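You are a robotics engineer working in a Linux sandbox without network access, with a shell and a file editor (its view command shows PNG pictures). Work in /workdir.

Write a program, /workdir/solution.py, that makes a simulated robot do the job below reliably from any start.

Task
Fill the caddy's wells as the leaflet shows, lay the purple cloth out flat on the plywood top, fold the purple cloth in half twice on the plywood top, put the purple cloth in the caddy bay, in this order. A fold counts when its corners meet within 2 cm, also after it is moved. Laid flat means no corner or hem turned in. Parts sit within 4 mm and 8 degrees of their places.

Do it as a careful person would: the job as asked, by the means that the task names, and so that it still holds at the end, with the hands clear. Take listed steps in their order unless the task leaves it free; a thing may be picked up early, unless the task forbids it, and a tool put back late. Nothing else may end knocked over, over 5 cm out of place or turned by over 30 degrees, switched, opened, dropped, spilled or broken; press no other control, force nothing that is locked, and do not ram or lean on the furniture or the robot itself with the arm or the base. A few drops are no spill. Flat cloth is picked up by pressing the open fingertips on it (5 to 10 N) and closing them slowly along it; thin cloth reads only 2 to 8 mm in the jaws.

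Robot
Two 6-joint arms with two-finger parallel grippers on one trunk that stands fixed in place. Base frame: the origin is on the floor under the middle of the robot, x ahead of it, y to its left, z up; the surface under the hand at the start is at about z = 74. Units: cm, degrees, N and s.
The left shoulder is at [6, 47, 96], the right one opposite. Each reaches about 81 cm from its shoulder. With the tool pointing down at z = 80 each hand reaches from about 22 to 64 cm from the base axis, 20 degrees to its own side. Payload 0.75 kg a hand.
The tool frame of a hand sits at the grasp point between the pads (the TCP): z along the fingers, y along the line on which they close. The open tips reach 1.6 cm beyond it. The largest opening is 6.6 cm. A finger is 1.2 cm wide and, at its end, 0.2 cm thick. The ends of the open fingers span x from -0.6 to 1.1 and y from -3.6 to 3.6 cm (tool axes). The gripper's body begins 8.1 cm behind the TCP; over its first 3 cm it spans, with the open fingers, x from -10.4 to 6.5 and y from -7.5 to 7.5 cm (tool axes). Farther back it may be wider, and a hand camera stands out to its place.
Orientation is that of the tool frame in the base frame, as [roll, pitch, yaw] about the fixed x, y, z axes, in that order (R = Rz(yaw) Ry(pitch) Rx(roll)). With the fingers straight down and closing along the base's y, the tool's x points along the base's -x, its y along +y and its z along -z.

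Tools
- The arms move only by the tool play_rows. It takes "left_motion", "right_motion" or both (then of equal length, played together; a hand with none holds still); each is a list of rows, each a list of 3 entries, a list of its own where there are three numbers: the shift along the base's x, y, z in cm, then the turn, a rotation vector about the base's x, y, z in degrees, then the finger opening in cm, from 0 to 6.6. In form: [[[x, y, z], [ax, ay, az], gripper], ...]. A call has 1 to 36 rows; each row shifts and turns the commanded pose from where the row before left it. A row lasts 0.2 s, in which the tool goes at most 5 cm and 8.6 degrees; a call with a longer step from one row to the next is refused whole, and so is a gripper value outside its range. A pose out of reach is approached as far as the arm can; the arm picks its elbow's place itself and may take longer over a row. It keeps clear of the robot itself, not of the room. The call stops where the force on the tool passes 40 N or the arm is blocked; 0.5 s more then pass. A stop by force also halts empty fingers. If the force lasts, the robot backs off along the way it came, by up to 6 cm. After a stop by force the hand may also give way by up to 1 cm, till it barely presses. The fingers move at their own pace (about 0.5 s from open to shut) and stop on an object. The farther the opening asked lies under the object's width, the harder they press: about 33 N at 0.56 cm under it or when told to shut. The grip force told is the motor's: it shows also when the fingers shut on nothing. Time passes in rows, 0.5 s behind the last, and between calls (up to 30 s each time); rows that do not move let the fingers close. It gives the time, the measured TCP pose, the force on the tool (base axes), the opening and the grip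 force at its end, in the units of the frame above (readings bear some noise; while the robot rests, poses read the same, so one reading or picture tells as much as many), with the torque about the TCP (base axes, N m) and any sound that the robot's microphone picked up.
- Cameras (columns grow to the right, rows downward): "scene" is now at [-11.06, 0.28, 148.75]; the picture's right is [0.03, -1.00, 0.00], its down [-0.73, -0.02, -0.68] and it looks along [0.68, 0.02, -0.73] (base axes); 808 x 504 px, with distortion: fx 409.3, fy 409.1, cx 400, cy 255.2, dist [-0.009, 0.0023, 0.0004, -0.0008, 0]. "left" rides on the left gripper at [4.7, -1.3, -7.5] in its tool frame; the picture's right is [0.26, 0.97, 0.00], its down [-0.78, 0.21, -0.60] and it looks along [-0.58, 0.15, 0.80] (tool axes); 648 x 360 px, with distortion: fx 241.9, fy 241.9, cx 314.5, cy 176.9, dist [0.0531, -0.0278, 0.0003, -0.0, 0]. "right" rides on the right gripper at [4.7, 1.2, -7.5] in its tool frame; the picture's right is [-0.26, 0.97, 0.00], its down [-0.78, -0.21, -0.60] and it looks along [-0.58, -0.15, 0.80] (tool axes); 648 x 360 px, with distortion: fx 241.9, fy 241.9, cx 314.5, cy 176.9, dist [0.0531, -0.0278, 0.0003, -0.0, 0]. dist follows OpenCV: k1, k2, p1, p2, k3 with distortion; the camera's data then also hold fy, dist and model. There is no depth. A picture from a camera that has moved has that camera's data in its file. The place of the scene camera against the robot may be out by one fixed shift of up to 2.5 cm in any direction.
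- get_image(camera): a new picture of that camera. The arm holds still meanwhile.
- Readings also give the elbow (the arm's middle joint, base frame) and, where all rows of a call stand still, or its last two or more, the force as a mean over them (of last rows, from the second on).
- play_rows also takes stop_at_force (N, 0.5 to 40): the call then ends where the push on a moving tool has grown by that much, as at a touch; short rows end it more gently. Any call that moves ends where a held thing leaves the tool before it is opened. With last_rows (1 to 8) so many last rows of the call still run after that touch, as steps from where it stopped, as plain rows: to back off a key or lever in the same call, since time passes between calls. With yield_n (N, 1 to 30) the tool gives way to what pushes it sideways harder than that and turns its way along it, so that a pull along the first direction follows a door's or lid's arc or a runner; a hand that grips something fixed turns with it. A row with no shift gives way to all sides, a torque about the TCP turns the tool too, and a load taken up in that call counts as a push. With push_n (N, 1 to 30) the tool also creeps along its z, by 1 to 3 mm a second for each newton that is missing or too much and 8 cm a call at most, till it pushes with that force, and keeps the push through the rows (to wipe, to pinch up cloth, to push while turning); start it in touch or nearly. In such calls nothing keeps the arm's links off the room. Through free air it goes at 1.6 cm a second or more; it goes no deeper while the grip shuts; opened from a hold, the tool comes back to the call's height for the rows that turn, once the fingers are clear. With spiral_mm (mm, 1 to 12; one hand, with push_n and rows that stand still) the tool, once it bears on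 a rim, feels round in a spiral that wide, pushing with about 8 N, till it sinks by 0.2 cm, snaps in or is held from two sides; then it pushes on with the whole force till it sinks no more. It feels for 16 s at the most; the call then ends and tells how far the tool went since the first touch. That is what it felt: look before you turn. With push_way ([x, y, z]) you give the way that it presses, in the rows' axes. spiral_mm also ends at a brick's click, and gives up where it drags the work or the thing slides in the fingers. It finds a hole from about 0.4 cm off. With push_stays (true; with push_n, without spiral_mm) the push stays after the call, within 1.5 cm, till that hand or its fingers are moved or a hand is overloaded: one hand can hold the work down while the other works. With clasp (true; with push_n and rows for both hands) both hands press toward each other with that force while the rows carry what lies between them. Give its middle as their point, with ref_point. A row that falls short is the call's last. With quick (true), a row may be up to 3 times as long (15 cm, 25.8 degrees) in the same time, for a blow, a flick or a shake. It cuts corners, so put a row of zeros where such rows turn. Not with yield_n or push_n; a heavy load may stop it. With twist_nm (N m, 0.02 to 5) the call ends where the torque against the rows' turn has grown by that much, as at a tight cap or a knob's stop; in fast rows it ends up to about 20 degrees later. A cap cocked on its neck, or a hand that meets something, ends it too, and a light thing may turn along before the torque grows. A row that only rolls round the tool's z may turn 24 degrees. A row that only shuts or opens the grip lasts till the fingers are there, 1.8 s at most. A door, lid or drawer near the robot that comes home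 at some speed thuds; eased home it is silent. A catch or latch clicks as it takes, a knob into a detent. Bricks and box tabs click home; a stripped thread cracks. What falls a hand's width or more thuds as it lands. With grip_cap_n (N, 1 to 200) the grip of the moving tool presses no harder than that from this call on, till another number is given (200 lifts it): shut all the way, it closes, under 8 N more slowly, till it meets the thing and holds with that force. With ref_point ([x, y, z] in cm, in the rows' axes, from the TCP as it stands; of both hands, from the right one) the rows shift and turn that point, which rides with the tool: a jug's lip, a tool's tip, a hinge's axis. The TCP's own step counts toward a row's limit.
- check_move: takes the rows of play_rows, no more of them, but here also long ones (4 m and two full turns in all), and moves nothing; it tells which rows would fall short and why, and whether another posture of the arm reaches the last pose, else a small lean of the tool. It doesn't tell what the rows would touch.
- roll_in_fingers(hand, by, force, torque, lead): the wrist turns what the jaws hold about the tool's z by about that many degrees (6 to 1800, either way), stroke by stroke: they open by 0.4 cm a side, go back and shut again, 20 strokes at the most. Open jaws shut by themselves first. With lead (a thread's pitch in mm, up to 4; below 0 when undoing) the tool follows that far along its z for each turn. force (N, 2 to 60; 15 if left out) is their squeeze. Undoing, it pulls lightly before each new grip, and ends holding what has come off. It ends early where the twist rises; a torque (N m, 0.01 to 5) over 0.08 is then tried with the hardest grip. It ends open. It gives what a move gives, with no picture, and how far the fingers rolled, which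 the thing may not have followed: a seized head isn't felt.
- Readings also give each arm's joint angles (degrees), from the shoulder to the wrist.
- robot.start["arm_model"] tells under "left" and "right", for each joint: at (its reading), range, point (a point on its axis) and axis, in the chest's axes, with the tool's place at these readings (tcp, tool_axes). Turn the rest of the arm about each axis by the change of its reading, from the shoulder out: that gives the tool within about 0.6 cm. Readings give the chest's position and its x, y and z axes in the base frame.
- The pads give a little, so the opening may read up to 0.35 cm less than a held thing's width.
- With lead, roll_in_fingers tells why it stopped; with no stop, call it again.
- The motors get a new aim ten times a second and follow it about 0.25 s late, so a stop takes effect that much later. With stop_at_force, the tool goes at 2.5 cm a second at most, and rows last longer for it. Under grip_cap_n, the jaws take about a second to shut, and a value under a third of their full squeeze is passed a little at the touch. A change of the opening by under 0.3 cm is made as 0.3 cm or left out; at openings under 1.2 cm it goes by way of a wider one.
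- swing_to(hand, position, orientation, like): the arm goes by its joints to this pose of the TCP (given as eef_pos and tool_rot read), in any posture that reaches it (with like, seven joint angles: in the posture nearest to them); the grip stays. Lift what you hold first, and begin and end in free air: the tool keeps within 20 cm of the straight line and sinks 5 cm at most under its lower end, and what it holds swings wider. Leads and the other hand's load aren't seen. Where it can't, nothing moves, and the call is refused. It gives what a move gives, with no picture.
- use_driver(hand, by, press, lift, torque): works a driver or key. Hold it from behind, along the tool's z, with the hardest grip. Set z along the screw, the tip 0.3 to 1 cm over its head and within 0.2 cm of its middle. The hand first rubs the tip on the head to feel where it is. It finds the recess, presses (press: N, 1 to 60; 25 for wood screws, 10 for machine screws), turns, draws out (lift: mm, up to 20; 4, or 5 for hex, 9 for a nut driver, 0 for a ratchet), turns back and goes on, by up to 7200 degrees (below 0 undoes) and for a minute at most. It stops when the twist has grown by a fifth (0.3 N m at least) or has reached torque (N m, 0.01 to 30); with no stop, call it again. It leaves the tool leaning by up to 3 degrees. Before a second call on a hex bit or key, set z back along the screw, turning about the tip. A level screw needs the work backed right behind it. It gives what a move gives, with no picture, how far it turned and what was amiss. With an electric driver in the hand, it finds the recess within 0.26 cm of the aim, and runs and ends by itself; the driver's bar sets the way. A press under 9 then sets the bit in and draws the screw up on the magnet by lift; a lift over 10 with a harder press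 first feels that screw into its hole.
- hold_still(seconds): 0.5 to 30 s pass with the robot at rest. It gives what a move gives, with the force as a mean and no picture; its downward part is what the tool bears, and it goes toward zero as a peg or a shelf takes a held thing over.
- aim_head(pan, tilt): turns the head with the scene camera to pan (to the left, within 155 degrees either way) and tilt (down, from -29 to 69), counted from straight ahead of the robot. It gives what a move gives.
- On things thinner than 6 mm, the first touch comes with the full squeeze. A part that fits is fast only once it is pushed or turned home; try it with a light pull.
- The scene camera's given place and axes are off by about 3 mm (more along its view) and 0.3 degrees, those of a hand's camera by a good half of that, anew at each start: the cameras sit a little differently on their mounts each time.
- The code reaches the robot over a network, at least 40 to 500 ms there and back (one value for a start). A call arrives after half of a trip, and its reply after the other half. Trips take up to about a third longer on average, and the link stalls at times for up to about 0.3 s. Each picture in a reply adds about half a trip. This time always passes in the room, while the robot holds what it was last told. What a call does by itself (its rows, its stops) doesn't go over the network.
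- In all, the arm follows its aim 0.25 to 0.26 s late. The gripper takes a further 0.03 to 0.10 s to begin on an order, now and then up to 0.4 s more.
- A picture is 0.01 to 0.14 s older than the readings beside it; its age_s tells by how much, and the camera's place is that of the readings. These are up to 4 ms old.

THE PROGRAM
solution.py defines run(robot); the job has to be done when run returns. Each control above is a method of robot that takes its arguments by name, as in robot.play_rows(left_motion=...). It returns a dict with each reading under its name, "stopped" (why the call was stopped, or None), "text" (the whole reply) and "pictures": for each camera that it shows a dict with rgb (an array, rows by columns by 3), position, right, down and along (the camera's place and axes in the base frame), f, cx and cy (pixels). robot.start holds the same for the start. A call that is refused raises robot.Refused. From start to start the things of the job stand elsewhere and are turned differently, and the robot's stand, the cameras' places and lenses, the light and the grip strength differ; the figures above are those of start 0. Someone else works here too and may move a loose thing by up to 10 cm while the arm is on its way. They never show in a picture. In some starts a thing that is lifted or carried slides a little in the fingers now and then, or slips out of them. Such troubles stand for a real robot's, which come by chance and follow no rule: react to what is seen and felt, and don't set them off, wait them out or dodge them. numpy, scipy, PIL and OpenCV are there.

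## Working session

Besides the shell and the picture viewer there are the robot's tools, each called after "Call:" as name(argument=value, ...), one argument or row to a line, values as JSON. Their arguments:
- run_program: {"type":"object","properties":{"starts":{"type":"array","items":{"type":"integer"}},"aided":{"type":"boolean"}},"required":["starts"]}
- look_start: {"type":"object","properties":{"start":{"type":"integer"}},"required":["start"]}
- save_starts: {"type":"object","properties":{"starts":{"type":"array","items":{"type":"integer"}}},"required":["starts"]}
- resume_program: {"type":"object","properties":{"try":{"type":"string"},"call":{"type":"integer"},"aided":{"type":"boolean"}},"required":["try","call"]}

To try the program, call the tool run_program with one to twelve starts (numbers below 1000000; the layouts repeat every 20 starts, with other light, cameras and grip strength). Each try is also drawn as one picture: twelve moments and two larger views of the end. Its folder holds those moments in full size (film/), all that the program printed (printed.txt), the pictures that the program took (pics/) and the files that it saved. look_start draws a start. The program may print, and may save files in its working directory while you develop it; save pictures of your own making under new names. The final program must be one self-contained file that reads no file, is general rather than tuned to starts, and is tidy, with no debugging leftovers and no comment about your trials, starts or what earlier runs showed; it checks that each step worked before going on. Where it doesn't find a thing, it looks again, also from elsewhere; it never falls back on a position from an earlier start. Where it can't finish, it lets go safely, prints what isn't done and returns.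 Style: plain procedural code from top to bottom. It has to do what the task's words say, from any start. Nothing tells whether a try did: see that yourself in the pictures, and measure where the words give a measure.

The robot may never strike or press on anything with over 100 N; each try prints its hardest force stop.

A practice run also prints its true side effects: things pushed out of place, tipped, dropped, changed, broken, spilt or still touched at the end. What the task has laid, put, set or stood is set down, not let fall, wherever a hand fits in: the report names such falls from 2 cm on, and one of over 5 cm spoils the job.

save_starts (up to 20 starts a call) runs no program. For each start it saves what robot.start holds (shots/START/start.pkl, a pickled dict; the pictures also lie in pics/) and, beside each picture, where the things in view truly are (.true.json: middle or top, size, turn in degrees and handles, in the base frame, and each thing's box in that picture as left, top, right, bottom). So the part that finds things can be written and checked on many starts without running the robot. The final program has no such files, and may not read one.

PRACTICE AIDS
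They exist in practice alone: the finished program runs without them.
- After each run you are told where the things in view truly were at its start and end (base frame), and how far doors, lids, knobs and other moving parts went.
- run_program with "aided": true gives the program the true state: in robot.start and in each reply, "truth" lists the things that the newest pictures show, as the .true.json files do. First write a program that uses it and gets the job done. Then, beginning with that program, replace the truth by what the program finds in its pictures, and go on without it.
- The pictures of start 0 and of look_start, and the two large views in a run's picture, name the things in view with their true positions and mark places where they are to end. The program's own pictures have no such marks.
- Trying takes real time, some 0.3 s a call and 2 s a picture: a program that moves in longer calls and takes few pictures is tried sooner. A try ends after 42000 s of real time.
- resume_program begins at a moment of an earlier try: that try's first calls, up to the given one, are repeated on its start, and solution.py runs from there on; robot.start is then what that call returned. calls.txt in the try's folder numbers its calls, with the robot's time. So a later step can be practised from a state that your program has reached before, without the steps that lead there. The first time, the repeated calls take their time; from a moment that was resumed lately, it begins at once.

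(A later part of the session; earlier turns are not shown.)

```bash
cd /workdir && cat src/fold.py src/packet.py
```

```text
# --------------------------------------------------------- folding the cloth

# A cloth pinched on its line of symmetry hangs folded in half, and stays so when it is drawn out along the top.
HALF = CLOTH_SIDE / 2
SIDES = {"left": 1, "right": -1}
# The way of the fingertips in such a lay: how far short of its end, and how high.
LAYING = ((22, 15.8), (21, 13), (14, 10.2), (7, 6.2), (3.2, 3.4), (1.0, 2.2), (0, 0.8))
# A pressing hand tips forward, and its far finger may slip: the pinch is set so much beyond the middle.
PINCH_LEAD = {"left": 0.55, "right": 0.1}


def hem_pinches(job, middle, yaw):
    """For each hand the cost and the orientation of a pinch at the middle of the hem on its side."""
    return {hand: pinch_rot(job, hand, middle + direction(yaw + 90) * side * (HALF - 1.5), yaw + 90, (0, -8, 8, -16))
            for hand, side in SIDES.items()}


def place_cost(job, middle, yaw):
    corners = np.c_[box_corners(middle, yaw, (CLOTH_SIDE, CLOTH_SIDE)), [job["table"]] * 4]
    hem = np.linspace(corners[2], corners[3], 12)
    return (sum(cost for cost, _ in hem_pinches(job, middle, yaw).values()) + 0.3 * abs(yaw)
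            + 3 * max(0, near_edge(job) - corners[:, 0].min()) ** 2 + 0.5 * max(0, job["top"][:, 0].min() + 1 - corners[:, 0].min())
            + 20 * max(0, 1 - caddy_distance(job, hem).min()))


def folding_place(job):
    """The middle and yaw at which the flat cloth is best reached by both hands, with a little room for error, and its cost."""
    first = np.array([near_edge(job) - 1, caddy_point(job["caddy"], 0, CADDY_HALF[1], 0)[1]]) + HALF
    costs = {(x, y): place_cost(job, first + (x, y), 0) for x in range(-1, 11) for y in range(1, 8)}
    spots = [(np.mean([costs[x + dx, y + dy] for dx in (-1, 0, 1) for dy in (-1, 0, 1)]), x, y) for x in range(10) for y in range(2, 7)]
    _, x, y = min(spots)
    return first + (x, y), 0.0, costs[x, y]


def ready_to_fold(job, middle, yaw, goal):
    cost = place_cost(job, middle, yaw)
    note("place", middle - goal[0], yaw, cost, goal[2])
    return cost < goal[2] + 9


def edge_along(points, axis, expected, across, span):
    """Where on an axis an edge lies, read within span of a place across it, from the points nearest to that; nan if it isn't seen."""
    off = np.abs(points[:, 1 - axis] - across)
    near = np.flatnonzero((np.abs(points[:, axis] - expected) < 2.0) & (off < span))
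    return np.median(points[near[np.argsort(off[near])[:32]], axis]) if len(near) >= 8 else np.nan


def hem_middle(job, hand, middle, yaw, rot):
    """The place for this hand's pinch, between the near and the far hem as its own camera sees them; None if it doesn't."""
    side = SIDES[hand]
    outline, seen, _ = close_outline(job, hand, middle + direction(yaw + 90) * (1.5 + side * 11.5), 28, rot)
    points = turned(outline[seen] - middle, -yaw)
    near, far = (edge_along(points, 0, end * (HALF - 0.3), side * 12, 16) for end in (-1, 1))
    hems = np.array([edge_along(points, 1, side * HALF, end * 6, 6) for end in (-1, 1)])
    note("hem", hand, near, far, hems, "width", far - near)
    if not (np.isfinite(far - near) and np.isfinite(hems).any()):
        return None
    return middle + turned([(near + far) / 2 + PINCH_LEAD[hand], np.nanmean(hems) - side * (1.2 + 1.2 * abs(rot[2, 0]))], yaw)


def uneven(job, hand, yaw):
    """By how much the upper layer would come out longer than the lower at this hand's pinch; 0 if a hem is out of view."""
    outline, seen, _ = outline_in_hand(job, hand)
    points = turned(outline - fingertips(job, hand)[:2], -yaw) * [1, SIDES[hand]]
    facing = turned(normals_of(outline, 3), -yaw)[:, 0]
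    hems = [points[seen & (points[:, 0] * end > 7) & (facing * end > 0.8) & (points[:, 1] > -5)] for end in (-1, 1)]
    if min(len(hem) for hem in hems) < 4:
        note("uneven", hand, "unseen", [len(hem) for hem in hems])
        return 0.0
    reaches = [np.median(hem[np.argsort(-hem[:, 1])[:8]], 0) for hem in hems]
    note("uneven", hand, reaches[0][0] + reaches[1][0] + 0.9, *reaches)
    return reaches[0][0] + reaches[1][0] + 0.9


def pinch_hems(job, middle, yaw, rots):
    """Pinch the middles of the left and the right hem, anew if the cloth gathers unevenly. Gives the two places, or None."""
    for limit in (1.3, 1.6, 2.5):
        spots = {hand: hem_middle(job, hand, middle, yaw, rots[hand]) for hand in ("right", "left")}
        if any(spot is None for spot in spots.values()):
            return None
        _spots(job, spots)  # DEV
        touch_down(job, {hand: tip_pose(job, spots[hand], 0, rots[hand]) for hand in HANDS}, PINCH_OPENING, 0.12)
        gather(job, HANDS, 16)
        _flaps(job, "gathered 1", HANDS, yaw)  # DEV
        spots = {hand: (spots[hand] + fingertips(job, hand)[:2]) / 2 for hand in HANDS}
        poses = {hand: tip_pose(job, spots[hand], 0.2, rots[hand]) for hand in HANDS}
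        lift_off(job, {hand: raised(pose, 3) for hand, pose in poses.items()})
        _flaps(job, "tent 1", HANDS, yaw)  # DEV
        if holds_cloth(job, HANDS) and max(abs(uneven(job, hand, yaw)) for hand in HANDS) < limit:
            return spots
        move_together(job, {hand: [pose] for hand, pose in poses.items()}, step=1.5)
        stroke(job, HANDS, 8, FULL_OPEN)
        lift_off(job, {hand: raised(pose, 5) for hand, pose in poses.items()})
        _flaps(job, "spread 1", HANDS, yaw)  # DEV
    return None


def fold_once(job, middle, yaw):
    """Fold the flat cloth in half with both hands. Gives whether they held it to the end."""
    rots = {hand: rot for hand, (_, rot) in hem_pinches(job, middle, yaw).items()}
    spots = pinch_hems(job, middle, yaw, rots)
    held = spots is not None
    if held:
        line = spots["left"] - spots["right"]
        centre, half = (spots["left"] + spots["right"]) / 2, np.linalg.norm(line) / 2 + 0.15
        end = np.array([max(NEAREST_X + 2.5 + abs(rots["right"][2, 0]), near_edge(job) + 2.5), centre[1] + 1])
        stops = [(centre, heading(line), LAYING[0][1])] + [(end + [short, 0], 90, height) for short, height in LAYING]
        paths = {hand: [reaching_pose(job, hand, xy + side * half * direction(along), height, rot_z(along - heading(line)) @ rots[hand])
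                        for xy, along, height in stops] for hand, side in SIDES.items()}
        held = carry(job, {hand: path[:3] for hand, path in paths.items()}, step=2.8, rest=1)
        _flaps(job, "hang 1", HANDS, 0)  # DEV
        held = held and carry(job, {hand: path[3:] for hand, path in paths.items()}, step=2.2, rest=1)
        _flaps(job, "laid 1", HANDS, 0)  # DEV
        let_go(job, HANDS, 0.8 * direction(180), 2.0)
    park(job, "right")
    return held


# -------------------------------------- the second fold, and into the bay

# All layers of a folded cloth are held only by their faces, where they stand out over the top's left edge.
HEM_OVERHANG, JAWS_OUT, FACE_LEAN = 2.0, 0.25, 75
# The way of the fingertips in the second fold: as shares of their reach from its line, along and up, and the tool's lean.
TURNING = ((0.8, 0.27, 50), (0.5, 0.55, 25), (0.0, 0.82, -5), (-0.5, 0.62, -35), (-0.88, 0.28, -45))
# How far right of the bay's middle the folded cloth's edge is seen when it lies in the middle.
SEEN_IN_BAY = 8.65


def folded_box(outline):
    """Middle, yaw (within 45 degrees) and the sides along x and y of the rectangle that fits the outline."""
    yaw = wrap(cv2.minAreaRect(outline.astype(np.float32))[2], 90)
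    low, high = np.percentile(turned(outline, -yaw), [4, 96], axis=0)
    return turned((low + high) / 2, yaw), yaw, high - low


def fitted_box(points, box):
    """The box made to fit these points of its rim; a side that they don't show stays where it is."""
    middle, yaw, size = box

    def misses(values, scale):
        local = turned(points - middle, -yaw - values[4])
        gaps = np.c_[values[:2] - local, local - values[2:4]]
        ranked = np.sort(gaps, 1)
        return np.r_[ranked[:, 3] * (ranked[:, 2] < -1.0), 0.3 * scale * (values - np.r_[-size / 2, size / 2, 0])]

    values = np.r_[-size / 2, size / 2, 0]
    for scale in (1.0, 0.3):
        values = least_squares(misses, values, args=(scale,), loss="cauchy", f_scale=scale).x
    return middle + turned((values[:2] + values[2:4]) / 2, yaw + values[4]), yaw + values[4], values[2:4] - values[:2]


def edge_in_hand(job, cam, middle):
    """The y of the top's left edge, as this picture shows it to both sides of the folded cloth."""
    expected, offsets = left_edge(job, middle[0]), np.arange(-3, 3.01, 0.1)
    pixels = project(cam, lattice(middle[0] + np.r_[-13:-9.5:0.3, 9.5:16:0.3], expected + offsets, [job["table"]])).reshape(-1, len(offsets), 2)
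    pixels = pixels[visible(cam, pixels).all(1)]
    if len(pixels) < 8:
        return expected
    woodiness = np.median(sample(tints(cam, 0), pixels) @ unit(WOOD_TINT), 0)
    fall = -ndimage.gaussian_filter1d(woodiness, 2, order=1)[10:-10]
    note("edge", offsets[10 + np.argmax(fall)], fall.max(), len(pixels))
    return expected + offsets[10 + np.argmax(fall)] * (fall.max() > 0.012)


def box_from_above(job, box, azimuth=0):
    """The box of the folded cloth as the left hand's camera sees it, or None; and the picture."""
    outline, seen, cam = close_outline(job, "left", box[0] - [0.5, 0], 33, tool_rot(azimuth))
    if seen.sum() < 60:
        return None, cam
    if seen.mean() > 0.9:
        box = folded_box(outline)
    box = fitted_box(outline[seen], box)
    note("box", box, seen.mean())
    return box, cam


def edge_place(job, box):
    """The place on the top's left edge where the folded cloth is pushed over it."""
    x = max(box[0][0], 35.0, near_edge(job) + 10)
    return np.array([x, left_edge(job, x)])


def hang_over_edge(job, box, quarters, overhang):
    """Turn the folded cloth by so many quarter turns and push its left end over the top's edge. Gives its box there and the edge's y, or None."""
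    length, (x, edge) = box[2][1], edge_place(job, box)
    for count in range(-quarters, 4):
        (middle, yaw, size), turns_left = box, max(-count, 0)
        swing, end = 100 * (turns_left > 0), np.array([x, edge + overhang - 7 - 6 * turns_left])
        shove(job, middle + turned([0, length / 2 - 7], yaw + swing), yaw, swing - yaw, end)
        box, cam = box_from_above(job, (end + [0, 7 - length / 2], 0.0, size))
        if box is None:
            return None
        middle, yaw, size = box
        if turns_left:
            _gaps(job, "turned")  # DEV
            continue
        box = (middle + turned([0, (length - size[1]) / 2], yaw), yaw, np.array([size[0], length]))
        edge = edge_in_hand(job, cam, middle)
        note("overhang", box[0][1] + length / 2 - edge, yaw, "seen", middle[1] + size[1] / 2 - edge); _gaps(job, "shoved")
        if abs(box[0][1] + length / 2 - edge - overhang) < 0.37 + 0.11 * count and abs(yaw) < 4 + count:
            return box, edge
    return None


def face_pose(job, xy, height, yaw, lean, slant):
    """The pose with the fingertips at this place, pointing down and to the right by lean and away from the robot by slant."""
    rot = rot_z(yaw) @ rot_x(-lean) @ tool_rot(0, slant)
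    return at_height(xy, job["table"] + height) - rot @ TIP, rot


def below_rim(job, spot, gap, height, yaw, lean, slant):
    """The pose with the lower of the open fingertips this far outside the top's edge, and this high."""
    pos, rot = face_pose(job, spot + [0, gap + 0.5 * abs(math.sin(math.radians(slant)))], height, yaw, lean, slant)
    return pos - rot[:, 1] * PINCH_OPENING / 2, rot


def grip_faces(job, spot, *attitude):
    """Shut the left hand on the cloth that stands out at this spot of the edge, the lower finger rising along the top's side."""
    cross_to(job, "left", below_rim(job, spot, 4, 2.5, *attitude), PINCH_OPENING)
    move(job, "left", [below_rim(job, spot, 4, -2.3, *attitude)], step=2.5)
    arrive(job, {"left": below_rim(job, spot, 1.2, -2.3, *attitude)}, 0.25, 2, step=1.5)
    low = below_rim(job, spot, JAWS_OUT, -1.9, *attitude)
    move(job, "left", [low], step=0.6, rest=1)
    _flaps(job, "open", ["left"], attitude[0], True)  # DEV
    drift = face_pose(job, spot + [0, JAWS_OUT], 0.4, *attitude)[0] - low[0]
    play(job, "left", [(drift / 5, np.zeros(3), grip) for grip in (5.0, 4.0, 3.0, 2.0, 1.0)] + still_rows(0, 2), grip_cap_n=200)
    _flaps(job, "shut", ["left"], attitude[0], True)  # DEV
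    return THINNEST_HOLD < job["left"]["opening"] < 2.0


def easiest(job, choices, poses_of):
    """The choice whose poses are least awkward for the left hand; each choice begins with its own cost."""
    costs = [choice[0] + sum(max(awkwardness(job, "left", pose, 1.0) - 5, 0) for pose in poses_of(*choice[1:])) for choice in choices]
    note("easiest", min(costs), choices[int(np.argmin(costs))])
    return choices[int(np.argmin(costs))][1:]


def release_faces(job, way):
    """Open the fingers a little and draw them off the cloth along way, level at first."""
    set_grip(job, "left", job["left"]["opening"] + 1.3)
    pose = aimed_pose(job, "left")
    move(job, "left", [(pose[0] + at_height(way * far, high), pose[1]) for far, high in ((1.5, 0.5), (3.0, 2.5), (3.0, 8))], step=1.5)


def take_by_faces(job, box, quarters, overhang, across, slants):
    """Push the folded cloth over the edge and grip it there, so far across from its middle line. Gives its box and the hand's slant, or None."""
    for turns in (quarters, 0, 0):
        placed = hang_over_edge(job, box, turns, overhang)
        if placed is None:
            return None
        box, edge = placed
        along, line = direction(box[1] + 90), box[0] + turned([across, 0], box[1])
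        spot = line + along * (edge - line[1]) / along[1]
        choices = [(0.3 * abs(lean - FACE_LEAN) + 0.1 * slant, lean, slant) for lean in range(45, 81, 5) for slant in slants]
        lean, slant = easiest(job, choices, lambda lean, slant: [below_rim(job, spot, 4, -2.3, box[1], lean, slant)])
        if grip_faces(job, spot, box[1], lean, slant):
            return box, slant
        release_faces(job, along)
    return None


def fold_again(job, box):
    """Turn the strip's left half over onto its right half. Gives the box where it should then lie, or None."""
    taken = take_by_faces(job, box, 0, HEM_OVERHANG, 1.0, (0, 10, 20))
    if taken is None:
        return None
    (middle, yaw, size), slant = taken
    along, tips = direction(yaw + 90), fingertips(job, "left")[:2]
    reach = (tips - middle) @ along
    line = tips - reach * along
    held = carry(job, {"left": [face_pose(job, line + along * far * reach, high * reach, yaw, lean, slant) for far, high, lean in TURNING]}, step=2.2)
    arrive(job, {"left": face_pose(job, line - along * (reach + job["v"]["bias2"]), 1.5, yaw, TURNING[-1][2], slant)}, 0.25, 2, step=1.5)
    _flaps(job, "laid 2", ["left"], yaw, True)  # DEV
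    release_faces(job, -along)
    return (middle - along * HALF / 2, yaw, np.array([size[0], HALF])) if held else None


def bay_middle(job):
    return caddy_point(job["caddy"], (BAY_END + WALL - CADDY_HALF[0]) / 2, 0, 0)[:2]


def leaning_pose(job, xy, height, yaw, lean, slant):
    """A face pose that leans more where the arm's reach demands it."""
    poses = [face_pose(job, xy, height, yaw, more, slant) for more in range(lean, 88, 3)]
    return max(poses, key=lambda pose: min(joint_margin(joints_at(job, "left", *pose)), 1))


def bay_path(job, grip, short, slant):
    """The poses in which the hanging cloth is set down at the bay's right side and laid back; grip is where it is held, from its middle."""
    yaw, hanging = job["caddy"]["yaw"], HALF / 2 + grip[1] - 0.5
    end = bay_middle(job) + turned(grip + [0, short - 1.0], yaw)
    stops = ((12, hanging + 5.5, 12), (12, hanging + 1.2, 12), (7, hanging - 1.5, 20), (3.5, hanging - 4.5, 28), (1, 4.5 + 0.3 * short, 36), (0, 2.0 + 0.5 * short, 42))
    return [leaning_pose(job, end - direction(yaw + 90) * far, high, yaw, lean, slant) for far, high, lean in stops]


def put_in_bay(job, box):
    """Take the folded cloth by its open end and lay it in the bay. Gives whether the hand held it to the end."""
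    overhang, across = HEM_OVERHANG + 0.2, -1.8
    spot, grip = edge_place(job, box) + [across, 0], np.array([across, box[2][1] / 2 - overhang + JAWS_OUT])
    choices = [(0.1 * abs(slant) + 3 * short + 0.1 * math.degrees(math.asin(-bay_path(job, grip, short, slant)[1][1][1, 2])), short, slant)
               for short in (0, 1, 2, 3) for slant in range(-20, 41, 10)]
    short, slant = easiest(job, choices, lambda *choice: bay_path(job, grip, *choice) + [below_rim(job, spot, 4, -2.3, 0, 50, choice[1])])
    taken = take_by_faces(job, box, 2, overhang, across, [slant])
    if taken is None:
        return False
    (middle, yaw, _), _ = taken
    along, spot = direction(yaw + 90), fingertips(job, "left")[:2]
    note("grip", grip, turned(spot - middle, -yaw), short, slant)
    track_caddy(job, scene_look(job))
    path = [face_pose(job, spot - along * far, high, yaw, lean, slant) for far, high, lean in ((1.75, 5, 45), (6, 11.5, 22), (12, 18, 12))]
    laying = bay_path(job, turned(spot - middle, -yaw), short, slant)
    halfway = leaning_pose(job, np.mean([path[-1][0], laying[0][0]], 0)[:2], 18, yaw, 12, slant)
    held = carry(job, {"left": path + [halfway, laying[0]]}, step=3, rest=2)
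    _flaps(job, "hung 3", ["left"], 0, True)  # DEV
    held = held and carry(job, {"left": laying[1:3]}, step=1.4, rest=1)
    _flaps(job, "landed 3", ["left"], 0, True)  # DEV
    held = held and carry(job, {"left": laying[3:]}, step=1.6, rest=2)
    _flaps(job, "laid 3", ["left"], 0, True)  # DEV
    release_faces(job, 0.6 * along)
    return held


def settle_in_bay(job, size):
    """Draw the folded cloth off the bay's left wall if it lies on that. Gives whether it then lies in the bay."""
    for tries_left in (2, 1, 0):
        box, _ = box_from_above(job, (bay_middle(job), job["caddy"]["yaw"], size), -90)
        if box is None:
            return False
        right = box[0] - turned([0, box[2][1] / 2], box[1])
        offset = turned(right - bay_middle(job), -job["caddy"]["yaw"]) + [0, SEEN_IN_BAY]
        note("in bay", offset, box); _gaps(job, "bay")
        if not (tries_left and 1.2 < offset[1] < 8):
            break
        park(job, "left")
        way = direction(job["caddy"]["yaw"] - 90)
        slide(job, right - 2.5 * way, right + (offset[1] - 2.5) * way, "right", 1.3)
        park(job, "right")
    return np.abs(offset).max() < 2.3 and box[2].max() < 18.5
```

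```bash
cd /workdir && cat src/flatten.py
```

```text
# ------------------------------------------------- laying the cloth out flat

# Drawn along the top, the cloth rolls off the flaps that lie under its trailing side by this share of the way.
UNROLLING = 0.38
HOLD_INSET, ROOM_SIZE = 2.5, (100, 130)
ROOM_CORNER = np.array([0.0, -30.0])


def as_complex(points):
    return np.asarray(points, float) @ [1, 1j]


def room_maps(job, in_view=True):
    """Over a grid of the top: by how much each place is out of bounds for the cloth, and for the fingers that draw it."""
    points = lattice(range(ROOM_SIZE[0]), range(ROOM_SIZE[1]), [0]) + at_height(ROOM_CORNER, job["table"])
    hidden = 0 if in_view else job["top"][:, 0].min() + 2.5 - near_edge(job)
    edge, leaflet = inside_top(job, points + [hidden, 0, 0]), leaflet_distance(job, points)
    caddy = box_distance(caddy_local(job, points)[:, :2], -np.array(CADDY_HALF), CADDY_HALF)
    reach = np.linalg.norm((points - SHOULDER["left"])[:, :2], axis=1)
    parts = box_distance(caddy_local(job, points)[:, :2], (BAY_END, -CADDY_HALF[1]), CADDY_HALF)
    for_cloth = np.max([0.5 - edge, 1.5 - caddy, 2.5 - leaflet], 0)
    for_fingers = np.max([4.5 - edge, 4 - caddy, 7 - parts, 7 - leaflet, reach - 65, 25 - reach, NEAREST_X - points[:, 0]], 0)
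    return [np.maximum(excess, 0).reshape(ROOM_SIZE) for excess in (for_cloth, for_fingers)]


def excess_at(room, places):
    x, y = places.real - ROOM_CORNER[0] + 0.5, places.imag - ROOM_CORNER[1] + 0.5
    return room[np.clip(x.astype(int), 0, ROOM_SIZE[0] - 1), np.clip(y.astype(int), 0, ROOM_SIZE[1] - 1)]


def holds_on(outline):
    """Places near the cloth's rim for a finger, and for every fifth degree sixteen of them that would push little cloth ahead."""
    places = outline - HOLD_INSET * normals_of(outline, 8)
    places = np.vstack([places[::3]] + [tip["xy"] + direction(tip["inward"]) * HOLD_INSET / math.sin(math.radians(max(tip["angle"], 50) / 2))
                                        for tip in tips_of(outline) for _ in range(3)])
    places = places[depths_in(outline, places) > HOLD_INSET - 0.5]
    ways = np.array([direction(way) for way in range(0, 360, 5)])
    ahead = depths_in(outline[::4], (places[:, None] + 7.5 * ways).reshape(-1, 2)).reshape(-1, len(ways))
    pushed = ndimage.maximum_filter1d(ahead, 17, mode="wrap")
    table = []
    for way, excess in zip(ways, pushed.T):
        fit = np.flatnonzero(excess <= max(0, excess.min()))
        fit = fit[np.argsort(places[fit] @ turned(way, 90))]
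        table.append(fit[np.linspace(0, len(fit) - 1, 16).round().astype(int)])
    return places, np.array(table)


def cloth_model(job, outline, was_flat, within=1.2):
    """The cloth as the planner sees it: rim points with their normals and what they lack, and holds, all from its middle.

    The robot's platform hides the near strip of the top; a cloth that was flat is taken to be so there."""
    seen = (outline[:, 0] > PLATFORM[1][0] + 6) | (inside_top(job, outline) > 1.2)
    squares = squares_for(outline, seen)
    lacks = np.array([ndimage.uniform_filter1d(lacks_of(outline, *square), 3, mode="wrap") for square in squares])
    lack = np.where(lacks.max(0) > np.where(seen, within, 12 if was_flat else 2), lacks.max(0), 0)
    if not lack.any():
        corners = box_corners(*squares[0], (CLOTH_SIDE, CLOTH_SIDE))
        outline = np.linspace(corners, np.roll(corners, -1, 0), 120, endpoint=False, axis=1).reshape(-1, 2)
        lack, lacks = np.zeros(len(outline)), np.zeros((1, len(outline)))
    middle = middle_of(outline)
    rank = 10 * lack + np.linalg.norm(outline - middle, axis=1)
    picks = [group[np.argmax(rank[group])] for group in np.array_split(np.arange(len(outline)), 30)]
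    places, table = holds_on(outline)
    rim, normal, holds = as_complex(outline[picks] - middle), as_complex(normals_of(outline)[picks]), as_complex(places - middle)
    under = (rim - holds[:, None]) / normal
    over_flap = np.abs(under - np.clip(under.real, 0, lacks[0, picks])) < 1.8
    pinned = (over_flap & (lacks[0, picks] > 2)) @ ((normal[:, None] / normal).real > 0.7)
    return {"middle": as_complex(middle), "square": squares[0], "lacks": lack, "rim": rim, "normal": normal, "lack": lack[picks],
            "holds": holds, "table": table, "beside": np.argmin(np.abs(under), 1), "unrolling": UNROLLING * np.where(pinned, 0.3, 1),
            "spread": 11.5 * (area_of(outline) / CLOTH_SIDE ** 2) ** 0.25}


def tried_slides(cloth, rooms, goal, period, plans):
    """The cost of each plan of three slides (heading against the cloth, choice of hold, length), and each slide's ends and spin."""
    count = len(plans)
    middle, spin = np.full(count, cloth["middle"]), np.ones(count, complex)
    opened, cost, ends = np.zeros((count, len(cloth["rim"]))), np.zeros(count), []
    wanted = np.where(cloth["lack"] > 0, 1.2 * cloth["lack"] + 1.2, 0)
    for weight, (way, choice, length) in zip((1, 1, 2), plans.transpose(1, 2, 0)):
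        index = cloth["table"][np.round(way / 5).astype(int) % 72, np.clip(choice * 16, 0, 15).astype(int)]
        length = np.where(length > 2, length, 0)
        rim = cloth["rim"] + cloth["normal"] * np.minimum(opened, cloth["lack"])
        hold = cloth["holds"][index] + (rim - cloth["rim"])[np.arange(count), cloth["beside"][index]]
        pull, start = spin * np.exp(1j * np.radians(way)), middle + spin * hold
        off, first, travel = np.angle(spin * hold / pull), spin, 0
        for share in (1 / 3, 2 / 3, 1):
            before, facing = middle[:, None] + spin[:, None] * rim, spin[:, None] * cloth["normal"]
            swung = 2 * np.arctan(np.tan(off / 2) * np.exp(-share * length * np.abs(hold) / (np.abs(hold) ** 2 + cloth["spread"] ** 2)))
            finger, spin = start + pull * length * share, first * np.exp(1j * (swung - off))
            middle = finger - spin * hold
            after = middle[:, None] + spin[:, None] * rim
            travel = travel - ((after - before) * facing.conj()).real
            outside = excess_at(rooms[0], after).max(1)
            cost += 0.15 * outside + 0.15 * outside ** 2 + 10 * (length > 0) * excess_at(rooms[1], finger)
        opened += cloth["unrolling"][index] * np.maximum(travel - 3, 0)
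        left = np.sqrt(np.maximum(wanted - opened, 0)).sum(1)
        astray = (np.abs(middle + spin * (as_complex(cloth["square"][0]) - cloth["middle"]) - as_complex(goal[0]))
                  + 0.3 * np.abs(wrap(cloth["square"][1] + np.degrees(np.angle(spin)) - goal[1], period)))
        cost += (length > 0) * (0.5 + 0.02 * length + 10 * excess_at(rooms[1], start))
        cost += weight * (left + 0.02 * astray) if wanted.any() else astray * (0.1 if weight == 1 else 1.0)
        ends.append(np.c_[start, finger, spin])
    return cost + 1000 * (plans[:, 0, 2] <= 2), ends


def best_slide(job, cloth, goal, period=90):
    """Start, end and spin of the first slide of the best plan, which is bred from random ones."""
    rooms, chance = room_maps(job, cloth["lacks"].any()), np.random.default_rng(int(10 * job["time"]))
    plans = chance.random((15000, 3, 3)) * [360, 1, 40] - [0, 0, 4]
    plans[::2, 2, 2] = plans[::4, 1, 2] = 0
    for width in (1.0, 1.0, 0.7, 0.7, 0.5, 0.3, 0.2, 0.1):
        parents = plans[np.argsort(tried_slides(cloth, rooms, goal, period, plans)[0])[:int(30 + 400 * width)]]
        plans = parents[chance.integers(len(parents), size=5000)]
        plans += chance.normal(size=plans.shape) * [20, 0.25, 5] * width * (chance.random((5000, 3, 1)) < 0.7)
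        fresh = chance.random((5000, 3)) < 0.15 * width
        plans[fresh] = chance.random((fresh.sum(), 3)) * [360, 1, 40] - [0, 0, 4]
        plans = np.vstack([parents, plans])
    cost, ends = tried_slides(cloth, rooms, goal, period, plans)
    job["plan"] = [e[np.argmin(cost)] for e in ends]  # DEV
    note("plan", cost.min(), [e.round(0).tolist() for e in job["plan"]])
    start, end, spin = ends[0][np.argmin(cost)]
    return np.array([start.real, start.imag]), np.array([end.real, end.imag]), np.angle(spin, deg=True)


def closer_tip(job, tip):
    """The tip of the cloth as the left hand's camera sees it; None if there is none near its place."""
    rot = pinch_rot(job, "left", tip["xy"], tip["inward"], range(0, 360, 30))[1]
    outline, seen, _ = close_outline(job, "left", tip["xy"], 21, rot)
    tips = [(np.linalg.norm(near["xy"] - tip["xy"]) + abs(wrap(near["inward"] - tip["inward"])) / 20 + near["angle"] / 50, near)
            for near in (tips_of(outline, 3, 150) if seen.any() else []) if seen[near["index"]]]
    cost, near = min(tips, key=lambda choice: choice[0], default=(np.inf, None))
    note("closer", cost, near and near["xy"] - tip["xy"])
    return near if cost < 12 else None


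def pinch_tip(job, tip):
    """Pinch the cloth just inside a tip, wider and farther in each time. Gives the hand's orientation if it holds, else None."""
    inward = direction(tip["inward"])
    cost, rot = pinch_rot(job, "left", tip["xy"] + 3 * inward, tip["inward"], range(0, 360, 15))
    for opening in (4.6, 5.6, FULL_OPEN) if cost < 90 else ():
        pose = tip_pose(job, tip["xy"] + inward * (opening / 2 + 0.6), 0, rot)
        move(job, "left", [raised(pose, 4), raised(pose, 0.2)], opening, step=3)
        if gather(job, ["left"], 6):
            return rot
        move(job, "left", [raised(pose, 3)])
    move(job, "left", [raised(aimed_pose(job, "left"), 6)], FULL_OPEN)
    return None


def hang_and_lay(job, tip):
    """Lift the cloth by a tip till it hangs free, and draw it out on the top with its flaps underneath. Gives where the tip was left."""
    tip = closer_tip(job, tip)
    rot = None if tip is None else pinch_tip(job, tip)
    if rot is None:
        return None
    azimuth = wrap(180 + heading(-rot[:, 0]) - tip["inward"])
    way = direction(0 if abs(azimuth) <= 90 else 180)
    laying = tool_rot(wrap(azimuth, 180))
    middle = np.array([np.clip(job["top"][:, 0].min() + 24, 47, 53), job["top"][:, 1].max() - 15])
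    path = [reaching_pose(job, "left", fingertips(job, "left")[:2], 16, rot)]
    path += [reaching_pose(job, "left", middle + way * far, height, laying) for far, height in ((-23.5, 39), (-4.5, 21), (14.5, 3), (17.5, 1))]
    note("lay", way, middle, [round(joint_margin(joints_at(job, "left", *p))) for p in path])
    held = carry(job, {"left": path}, step=4.2)
    let_go(job, ["left"], way, 3.5)
    return middle + 17.5 * way if held else None


def best_tip(job, outline, last, aside):
    """The tip to lift the cloth by: sharp, within reach, and far from where it was last held or else from its middle.

    With aside, it is the one farthest from the cloth's longest chord instead."""
    anchor = middle_of(outline) - 3 if last is None else last
    room, tips = room_maps(job)[1], tips_of(outline, bluntest=175)
    first = outline[np.argmax(np.linalg.norm(outline - middle_of(outline), axis=1))]
    across = turned(unit(outline[np.argmax(np.linalg.norm(outline - first, axis=1))] - first), 90)
    return max(tips, key=lambda tip: (2 * abs((tip["xy"] - first) @ across) if aside else np.linalg.norm(tip["xy"] - anchor))
               - tip["angle"] / 20 - 3 * excess_at(room, as_complex([tip["xy"] + 3 * direction(tip["inward"])]))[0])


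def tuck_of(outline, lacks, aim):
    """Of the stretches of the rim that are turned in, the one that faces most nearly toward aim: its heading, middle and width."""
    normals, ways = as_complex(normals_of(outline)), np.arange(0, 360, 3)
    shares = np.exp(-(wrap(np.angle(normals, deg=True) - ways[:, None]) / 15) ** 2) * lacks ** 2
    weights = shares.sum(1)
    peaks = np.flatnonzero((weights == ndimage.maximum_filter1d(weights, 15, mode="wrap")) & (weights > 0.4 * weights.max()))
    share = shares[peaks[np.argmin(np.abs(wrap(ways[peaks] - aim)))]]
    facing, middle = np.angle(share @ normals, deg=True), middle_of(outline)
    far = np.average(outline - middle, 0, share) @ direction(facing)
    return facing, middle + far * direction(facing), lacks[share > 0.2 * share.max()].max()


def open_over_edge(job, outline, aim):
    """Bring a tucked stretch of the rim to the top's left edge, let it drop open there, and draw the cloth back over the edge."""
    x = max(near_edge(job) + 24, 46)
    goal = np.array([x, left_edge(job, x) - 5])
    for _ in range(7):
        cloth = cloth_model(job, outline, False, 0.8)
        if not cloth["lack"].any():
            return
        aim, place, width = tuck_of(outline, cloth["lacks"], aim)
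        note("tuck", aim, place, width, "goal", goal)
        if abs(wrap(aim - 90)) < 22 and np.linalg.norm(place - goal) < 6.5:
            start = place - direction(aim) * (np.clip(width, 2, 5) + 6.1)
            end = np.array([place[0], goal[1] + 5 - 2.3])
            shove(job, start, aim - 90, wrap(90 - aim), end, 4)
            opposite = end - [0, np.max((start - outline) @ direction(aim)) - 4]
            slide(job, opposite, opposite - [0, 20])
            return
        start, end, spin = best_slide(job, dict(cloth, lack=0 * cloth["lack"], square=(place, aim)), (goal, 90), 360)
        slide(job, start, end)
        aim, outline = aim + spin, look_at_cloth(job)
        if outline is None:
            return
        _see(job, area_of(outline) / 900, 0, -1)  # DEV


def comb_corner(job, corner, inward):
    """Hold the cloth down with one fingertip inside a curled corner, and sweep the other out over it. Gives whether it is in reach."""
    spot = corner + 5.0 * direction(inward)
    cost, rot = pinch_rot(job, "left", spot, inward + 90, (0, 180))
    note("comb", corner, inward, cost)
    if cost > 90 or excess_at(room_maps(job)[1], as_complex([spot]))[0] > 2:
        return False
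    pose = tip_pose(job, spot, 0.2, rot_vec(job["v"]["comb"] * at_height(direction(inward + 90), 0)) @ rot)
    cross_to(job, "left", raised(pose, 7), 0)
    _flaps(job, "comb 0", ["left"], inward, True)  # DEV
    move(job, "left", [raised(pose, 2), pose], step=2.5)
    stroke(job, ["left"], 6, FULL_OPEN, -FULL_OPEN / 2 * direction(inward))
    _flaps(job, "comb 1", ["left"], inward, True)  # DEV
    pose = aimed_pose(job, "left")
    move(job, "left", [raised(pose, 3), raised(pose, 8)])
    _flaps(job, "comb 2", ["left"], inward, True)  # DEV
    return True


def creased_corner(outline, cloth):
    """The corner at which the cloth lacks a little, and the direction into the cloth from it; None if that isn't what it lacks."""
    corners = box_corners(*cloth["square"], (CLOTH_SIDE - 0.6,) * 2)
    distances = np.linalg.norm(corners - outline[np.argmax(cloth["lacks"])], axis=1)
    corner = corners[np.argmin(distances)]
    return (corner, heading(cloth["square"][0] - corner)) if distances.min() < 7 and cloth["lacks"].max() < 3.0 else None


def lay_flat(job, goal):
    """Open the cloth out and bring it to where it can be folded. Gives its middle and yaw there, or None."""
    least, idle, lays, last, lack, cures = np.inf, 0, 0, None, np.inf, 0
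    for _ in range(70):
        if job["time"] > DEV_LIMIT: return None  # DEV
        outline = look_at_cloth(job)
        if outline is None:
            return None
        share = area_of(outline) / CLOTH_SIDE ** 2
        span = 2 * cv2.minEnclosingCircle(outline.astype(np.float32))[1]
        _see(job, share, span, idle)  # DEV
        stuck = idle >= (2 if share < 0.55 else 4 if share < 0.7 else 7)
        if stuck or share < 0.28 or (0 <= lays < 3 and share < 0.55 and span < 37):
            last = hang_and_lay(job, best_tip(job, outline, last, stuck and share < 0.6))
            least, idle, lays, lack, cures = np.inf, 0, max(lays, 0) + 1, np.inf, 0
            continue
        cloth = cloth_model(job, outline, lack == 0, 1.6 if lack == 0 else min(1.1 + 0.12 * cures, 1.35))
        lack = np.sqrt(cloth["lack"]).sum()
        note("lack", lack, cloth["lack"].max(), cloth["square"])
        if lack == 0 and ready_to_fold(job, *cloth["square"], goal):
            return cloth["square"]
        idle = 0 if lack < (0.88 if share > 0.6 else 0.94) * least or lack == 0 else idle + 1
        least, lays, last = min(least, lack), -1, None
        if idle >= (1 if cures else 2) and share > 0.76 and cloth["lack"].max() < 6.5:
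            corner = creased_corner(outline, cloth) if cures % 2 == 0 else None
            if not (corner and comb_corner(job, *corner)):
                open_over_edge(job, outline, -90 if cures else 90)
            cures += 1
        else:
            slide(job, *best_slide(job, cloth, goal)[:2])
    return None
```

```bash
cd /workdir && cat src/touch.py src/clothsee.py
```

```text
# ------------------------------------------------------ touching the cloth

THINNEST_HOLD, NEAREST_X, PINCH_OPENING, SHOVE_OPENING = 0.08, 27.0, 6.0, 4.0
DOWNWARD = [0, 0, -1]


def fingertips(job, hand):
    pos, rot = tool_pose(job, hand)
    return pos + rot @ TIP


def holds_cloth(job, hands):
    return all(job[hand]["opening"] > THINNEST_HOLD for hand in hands)


def tip_pose(job, xy, height, rot):
    """The pose with the fingertips' lower edge at this height over the top."""
    return at_height(xy, job["table"] + height + 0.5 * abs(rot[2, 0])) - rot @ TIP, rot


def reaching_pose(job, hand, xy, height, rot):
    """The same, with the tool leaning to or from the shoulder as far as the arm's reach demands."""
    axis = np.cross(at_height(unit(xy - SHOULDER[hand][:2]), 0), UP)
    best = (-np.inf,)
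    for lean in sorted(range(-30, 88, 3), key=abs):
        pose = tip_pose(job, xy, height, rot_vec(axis * lean) @ rot)
        best = max(best, (joint_margin(joints_at(job, hand, *pose)), pose), key=lambda choice: choice[0])
        if best[0] > 1:
            break
    return best[1]


def awkwardness(job, hand, pose, opening):
    """Grows as a pose on the top gets near the joints' bounds, or the hand near anything but the cloth."""
    q = joints_at(job, hand, *pose)
    if joint_margin(q) < -2:
        return 200 - joint_margin(q)
    points = pose[0] + hand_points(opening) @ pose[1].T
    body = points[-len(BODY_POINTS):]
    room = min(clearance(job, points).min(), caddy_distance(job, points).min(),
               np.maximum(body[:, 2] - job["table"], -inside_top(job, body)).min() - 1)
    return (0.03 * abs(q[5]) + 15 * max(0, 0.5 - joint_margin(q)) + 60 * max(0, 0.8 - room)
            + 4 * max(0, PLATFORM[1][0] - points[:, 0].min()))


def pinch_rot(job, hand, xy, azimuth, swings=(0,)):
    """The cost and the orientation of the best pinch at xy; it raises a ridge along azimuth, or one of the swings from it."""
    best = (np.inf,)
    for cost, swing, tilt in sorted((0.6 * abs(wrap(swing, 180)) + 0.5 * abs(tilt), swing, tilt)
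                                    for swing in swings for tilt in range(-32, 41, 4)):
        if cost < best[0]:
            rot = tool_rot(azimuth + swing, tilt)
            best = min(best, (cost + awkwardness(job, hand, tip_pose(job, xy, 0, rot), FULL_OPEN), rot), key=lambda choice: choice[0])
    return best


def touch_down(job, poses, opening, tolerance):
    """Lower the open fingertips to just over these poses, again and again until they are true along their line of closing."""
    move_together(job, {hand: [raised(backed(pose, 2), 3)] for hand, pose in poses.items()}, dict.fromkeys(poses, opening), rest=1)
    aims = dict(poses)
    for _ in range(4):
        move_together(job, {hand: [raised(pose, 2), raised(pose, 0.6)] for hand, pose in aims.items()}, step=1.5, rest=2)
        misses = {hand: tool_pose(job, hand)[0] - pose[0] for hand, pose in poses.items()}
        note("touch", [miss.round(2).tolist() for miss in misses.values()])
        if all(abs(misses[hand] @ pose[1][:, 1]) < tolerance and np.linalg.norm(misses[hand][:2]) < 4 * tolerance for hand, pose in poses.items()):
            break
        aims = {hand: (pos - 0.8 * misses[hand] * [1, 1, 0], rot) for hand, (pos, rot) in aims.items()}


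def stroke(job, hands, force, goal, drift=(0, 0)):
    """Press the fingertips on the cloth and open or close them slowly along it, while the hand goes on by drift."""
    opening = job[hands[0]]["grip"]
    grips = np.linspace(opening, goal, 2 + int(abs(opening - goal)))[1:]
    rows = [(at_height(drift, 0) / len(grips), np.zeros(3), grip) for grip in grips]
    play_together(job, dict.fromkeys(hands, still_rows(opening, 1 + force // 2) + rows + still_rows(goal, 1)),
                  push_n=force, push_way=DOWNWARD, grip_cap_n=200)


def lift_off(job, poses):
    """A press leaves the hands told to be deeper than they are: raise them to these poses till that has run out."""
    for _ in range(4):
        move_together(job, {hand: [pose] for hand, pose in poses.items()}, step=2.5, rest=2)
        low = max(pose[0][2] - tool_pose(job, hand)[0][2] for hand, pose in poses.items())
        note("lifted", [(tool_pose(job, hand)[0] - pose[0]).round(1).tolist() for hand, pose in poses.items()])
        resync(job, poses)
        if low < 0.7:
            break


def gather(job, hands, force):
    """Pinch up the cloth between the open fingertips. Gives whether they hold it."""
    stroke(job, hands, force, 0.0)
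    if any(job[hand]["opening"] > 1.5 for hand in hands):
        play_together(job, dict.fromkeys(hands, still_rows(0, 2)))
    note("gathered", [(fingertips(job, h).round(2).tolist(), job[h]["opening"], job[h]["force"].tolist()) for h in hands])
    return holds_cloth(job, hands)


def carry(job, paths, **options):
    """Move hands that hold the cloth, going on where only a part of it has slid out. Gives whether they still hold it."""
    for _ in range(4):
        if not move_together(job, paths, **options) or not holds_cloth(job, paths):
            break
        hand = next(iter(paths))
        places = np.array([pos for pos, _ in paths[hand]])
        far = np.linalg.norm(places - tool_pose(job, hand)[0], axis=1)
        near = int(np.argmin(far))
        passed = near + 1 < len(far) and far[near + 1] < np.linalg.norm(places[near + 1] - places[near])
        paths = {hand: path[near + passed:] for hand, path in paths.items()}
    note("carried", [(fingertips(job, h).round(1).tolist(), job[h]["opening"]) for h in paths])
    return holds_cloth(job, paths)


def let_go(job, hands, way, opening):
    """Open the fingers a little and draw them off the cloth, upward and along way."""
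    play_together(job, {hand: still_rows(opening, 2) for hand in hands})
    poses = {hand: aimed_pose(job, hand) for hand in hands}
    paths = {hand: [reaching_pose(job, hand, (pos + rot @ TIP)[:2] + way * far, (pos + rot @ TIP)[2] - job["table"] + high, rot)
                    for far, high in ((0.5, 2.2), (1.5, 5), (1.5, 10))] for hand, (pos, rot) in poses.items()}
    if move_together(job, paths, step=2.5):
        move_together(job, {hand: path[-1:] for hand, path in paths.items()}, step=2.5)


def slide(job, start, end, hand="left", height=0.1):
    """Press a hand's shut fingers on the cloth at start, where it is this high, and draw it along to end."""
    places = np.linspace(start, end, 4)
    paths = [[reaching_pose(job, hand, xy, height, tool_rot(azimuth)) for xy in places] for azimuth in range(-120, 121, 30)]
    path = min(paths, key=lambda poses: sum(awkwardness(job, hand, pose, 0) for pose in poses))
    cross_to(job, hand, reaching_pose(job, hand, start, height + 7, path[0][1]), 0)
    move(job, hand, [raised(path[0], 2.5), path[0]], step=2.5)
    move(job, hand, [path[0]] * 2 + path, step=2.8, rest=1, push_n=6, push_way=DOWNWARD)
    note("slid", fingertips(job, hand) - at_height(end, job["table"]))
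    pos, rot = aimed_pose(job, hand)
    move(job, hand, [reaching_pose(job, hand, (pos + rot @ TIP)[:2], height + higher, rot) for higher in (3, 9)])


def shove(job, start, yaw, swing, end, back=0.0):
    """Press the left hand's open fingertips on the cloth at start, turn it by swing and push it to end, and then back by so much."""
    azimuths = [yaw + 90 + flip + np.linspace(0, swing, 2 + int(abs(swing) / 40)) for flip in (0, -180)]
    paths = [[tip_pose(job, start, 0.3, tool_rot(azimuth)) for azimuth in turn] + [tip_pose(job, end, 0.3, tool_rot(turn[-1]))]
             for turn in azimuths]
    path = min(paths, key=lambda poses: sum(awkwardness(job, "left", pose, SHOVE_OPENING) for pose in poses))
    pressing = {"step": 2.2, "turn": 8.3, "rest": 2, "push_n": 12, "push_way": DOWNWARD}
    cross_to(job, "left", raised(path[0], 6), SHOVE_OPENING)
    move(job, "left", [raised(path[0], 2.5), path[0]], step=2.5, rest=1)
    goal = fingertips(job, "left")[:2] + end - start
    move(job, "left", [path[0]] * 3 + path, **pressing)
    short = at_height(goal - fingertips(job, "left")[:2], 0)
    if abs(short[1]) > 0.2:
        pos, rot = aimed_pose(job, "left")
        move(job, "left", [(pos + short, rot)], **pressing)
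    note("shoved", short, goal - fingertips(job, "left")[:2], vec_rot(tool_pose(job, "left")[1] @ path[-1][1].T))
    if back:
        _flaps(job, "over", ["left"], 0, True)  # DEV
        pos, rot = aimed_pose(job, "left")
        move(job, "left", [(pos - [0, back, 0], rot)], **pressing)
    pose = aimed_pose(job, "left")
    move(job, "left", [raised(pose, 3), raised(pose, 9)], rest=2)
    resync(job, ["left"])


# -------------------------------------------------------- seeing the cloth

CLOTH_SIDE = 30.0


def neutral_of(cam):
    """The camera's colour cast, read from the grey things in the picture."""
    values = tints(cam, 0)[::3, ::3].reshape(-1, 2)
    neutral = np.zeros(2)
    for width in (0.2, 0.12, 0.08):
        near = values[np.linalg.norm(values - neutral, axis=1) < width]
        if len(near) > 100:
            neutral = np.median(near, 0)
    return neutral.astype(np.float32)


def purple_mask(cam):
    """The pixels of the largest purple thing in the picture."""
    red, blue = np.moveaxis(tints(cam, neutral_of(cam)), 2, 0)
    loose = cv2.morphologyEx(((blue > 0.08) & (red > 0.03)).astype(np.uint8), cv2.MORPH_OPEN, np.ones((2, 2), np.uint8))
    loose = np.roll(loose, (-1, -1), (0, 1)) | loose
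    loose &= ((blue > 0.08) & (red > 0.03))
    count, labels = cv2.connectedComponents(cv2.morphologyEx(loose, cv2.MORPH_CLOSE, np.ones((3, 3), np.uint8)))
    sure = np.bincount(labels[(blue > 0.3) & (red > 0.14) & (red < blue + 0.15)], minlength=count)
    sure[0] = 0
    return ndimage.binary_fill_holes((sure > max(40, 0.15 * sure.max()))[labels]).astype(np.uint8)


def outline_of(cam, z):
    """The cloth's outline on the level plane z: points 0.25 cm apart, anticlockwise; None if it isn't in view."""
    smooth = cv2.GaussianBlur(cv2.resize(purple_mask(cam) * 255, None, fx=3, fy=3, interpolation=cv2.INTER_LINEAR), (0, 0), 1.2)
    contours, _ = cv2.findContours((smooth > 110).astype(np.uint8), cv2.RETR_EXTERNAL, cv2.CHAIN_APPROX_NONE)
    if not contours:
        return None
    points = on_plane(cam, (max(contours, key=cv2.contourArea)[:, 0] - 1) / 3, z)[:, :2]
    if cv2.contourArea(points.astype(np.float32), True) < 0:
        points = points[::-1]
    points = ndimage.gaussian_filter1d(points, 1.5, axis=0, mode="wrap")
    along = np.r_[0, np.cumsum(np.linalg.norm(np.roll(points, -1, 0) - points, axis=1))]
    steps = np.arange(0, along[-1], 0.25)
    return np.stack([np.interp(steps, along[:-1], points[:, k], period=along[-1]) for k in (0, 1)], 1)


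def area_of(outline):
    return cv2.contourArea(outline.astype(np.float32))


def middle_of(outline):
    moments = cv2.moments(outline.astype(np.float32))
    return np.array([moments["m10"], moments["m01"]]) / max(moments["m00"], 1e-6)


def tips_of(outline, arm=3.5, bluntest=142):
    """The outline's outward corners: place, opening angle and the direction into the cloth."""
    span = int(arm / 0.25)
    ahead, behind = np.roll(outline, -span, 0) - outline, np.roll(outline, span, 0) - outline
    angle = np.degrees(np.arctan2(ahead[:, 0] * behind[:, 1] - ahead[:, 1] * behind[:, 0], np.sum(ahead * behind, 1))) % 360
    found = np.flatnonzero((angle == ndimage.minimum_filter1d(angle, span + 1, mode="wrap")) & (angle < bluntest))
    return [{"xy": outline[k], "angle": float(angle[k]), "inward": heading(ahead[k]) + angle[k] / 2, "index": int(k)}
            for k in found]


def squares_for(outline, seen):
    """Where the cloth would lie with its flaps opened, as middles and yaws: the likeliest first, then those nearly as likely."""
    tangent = np.roll(outline, -4, 0) - np.roll(outline, 4, 0)
    tangent /= np.maximum(np.linalg.norm(tangent, axis=1, keepdims=True), 1e-6)
    half, found = CLOTH_SIDE / 2, []
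    for yaw in np.arange(-45, 45, 1.0):
        points, along = turned(outline, -yaw), np.abs(turned(tangent, -yaw))
        choices = []
        for values, slant in zip(points.T, along.T):
            shifts = np.array([values.min() + half, values.max() - half])[:, None] + np.outer([1, -1], np.arange(-0.2, 1.5, 0.1))
            beyond = np.abs(values - shifts[..., None]) - half
            on_hems = 0.25 * np.sum(np.exp(-(beyond / 0.7) ** 2) * (slant < 0.3) * seen - np.clip(beyond - 0.8, 0, 3), -1)
            choices.append([(merits.max(), tried[np.argmax(merits)]) for merits, tried in zip(on_hems, shifts)])
        found += [(a + b, yaw, x, y) for a, x in choices[0] for b, y in choices[1]]
    found.sort(reverse=True)
    return [(turned([x, y], yaw), yaw) for score, yaw, x, y in found
            if score > found[0][0] - 5 and not 0 < abs(wrap(yaw - found[0][1], 90)) < 5]


def normals_of(outline, span=12):
    ahead = np.roll(outline, -span, 0) - np.roll(outline, span, 0)
    return turned(ahead / np.maximum(np.linalg.norm(ahead, axis=1, keepdims=True), 1e-6), -90)


def lacks_of(outline, middle, yaw):
    """How far each point of the outline has to move outward to get to this square's hems."""
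    points, normals = turned(outline - middle, -yaw), turned(normals_of(outline), -yaw)
    return np.maximum(np.min((CLOTH_SIDE / 2 - np.sign(normals) * points) / np.maximum(np.abs(normals), 1e-3), 1), 0)


def depths_in(outline, points):
    contour = outline.astype(np.float32)
    return np.array([cv2.pointPolygonTest(contour, (float(x), float(y)), True) for x, y in points])


def look_at_cloth(job):
    """The cloth's outline as the head sees it with the hands out of the way; None if it isn't found."""
    rot = tool_rot(np.clip(heading(-aimed_pose(job, "left")[1][:, 0]), -60, 60))
    cross_to(job, "left", (PARK["left"] + [4, 0, -2], rot), rest=2)
    resync(job, ["left"])
    cam = scene_look(job)
    return outline_of(cam, job["table"] + 0.2)


def close_outline(job, hand, target, distance, rot):
    """The cloth's outline in the hand's camera, which looks at target; which of its points are true edges; and the picture."""
    poses = [viewing_pose(job, hand, at_height(target, job["table"]), distance, tool_rot(heading(-rot[:, 0]), tilt))
             for tilt in sorted(range(-30, 41, 5), key=abs)]
    cross_to(job, hand, max(poses, key=lambda pose: min(joint_margin(joints_at(job, hand, *pose)), 2)), FULL_OPEN, rest=2)
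    resync(job, [hand])
    return outline_in_hand(job, hand)


def outline_in_hand(job, hand):
    cam = hand_look(job, hand)
    outline = outline_of(cam, job["table"] + 0.2)
    if outline is None:
        return np.zeros((0, 2)), np.zeros(0, bool), cam
    cam["hidden"] = cv2.dilate(cam["hidden"], np.ones((7, 7), np.uint8))
    seen = visible(cam, project(cam, np.c_[outline, np.full(len(outline), job["table"] + 0.2)]))
    return outline, ndimage.minimum_filter1d(seen, 5, mode="wrap"), cam
```

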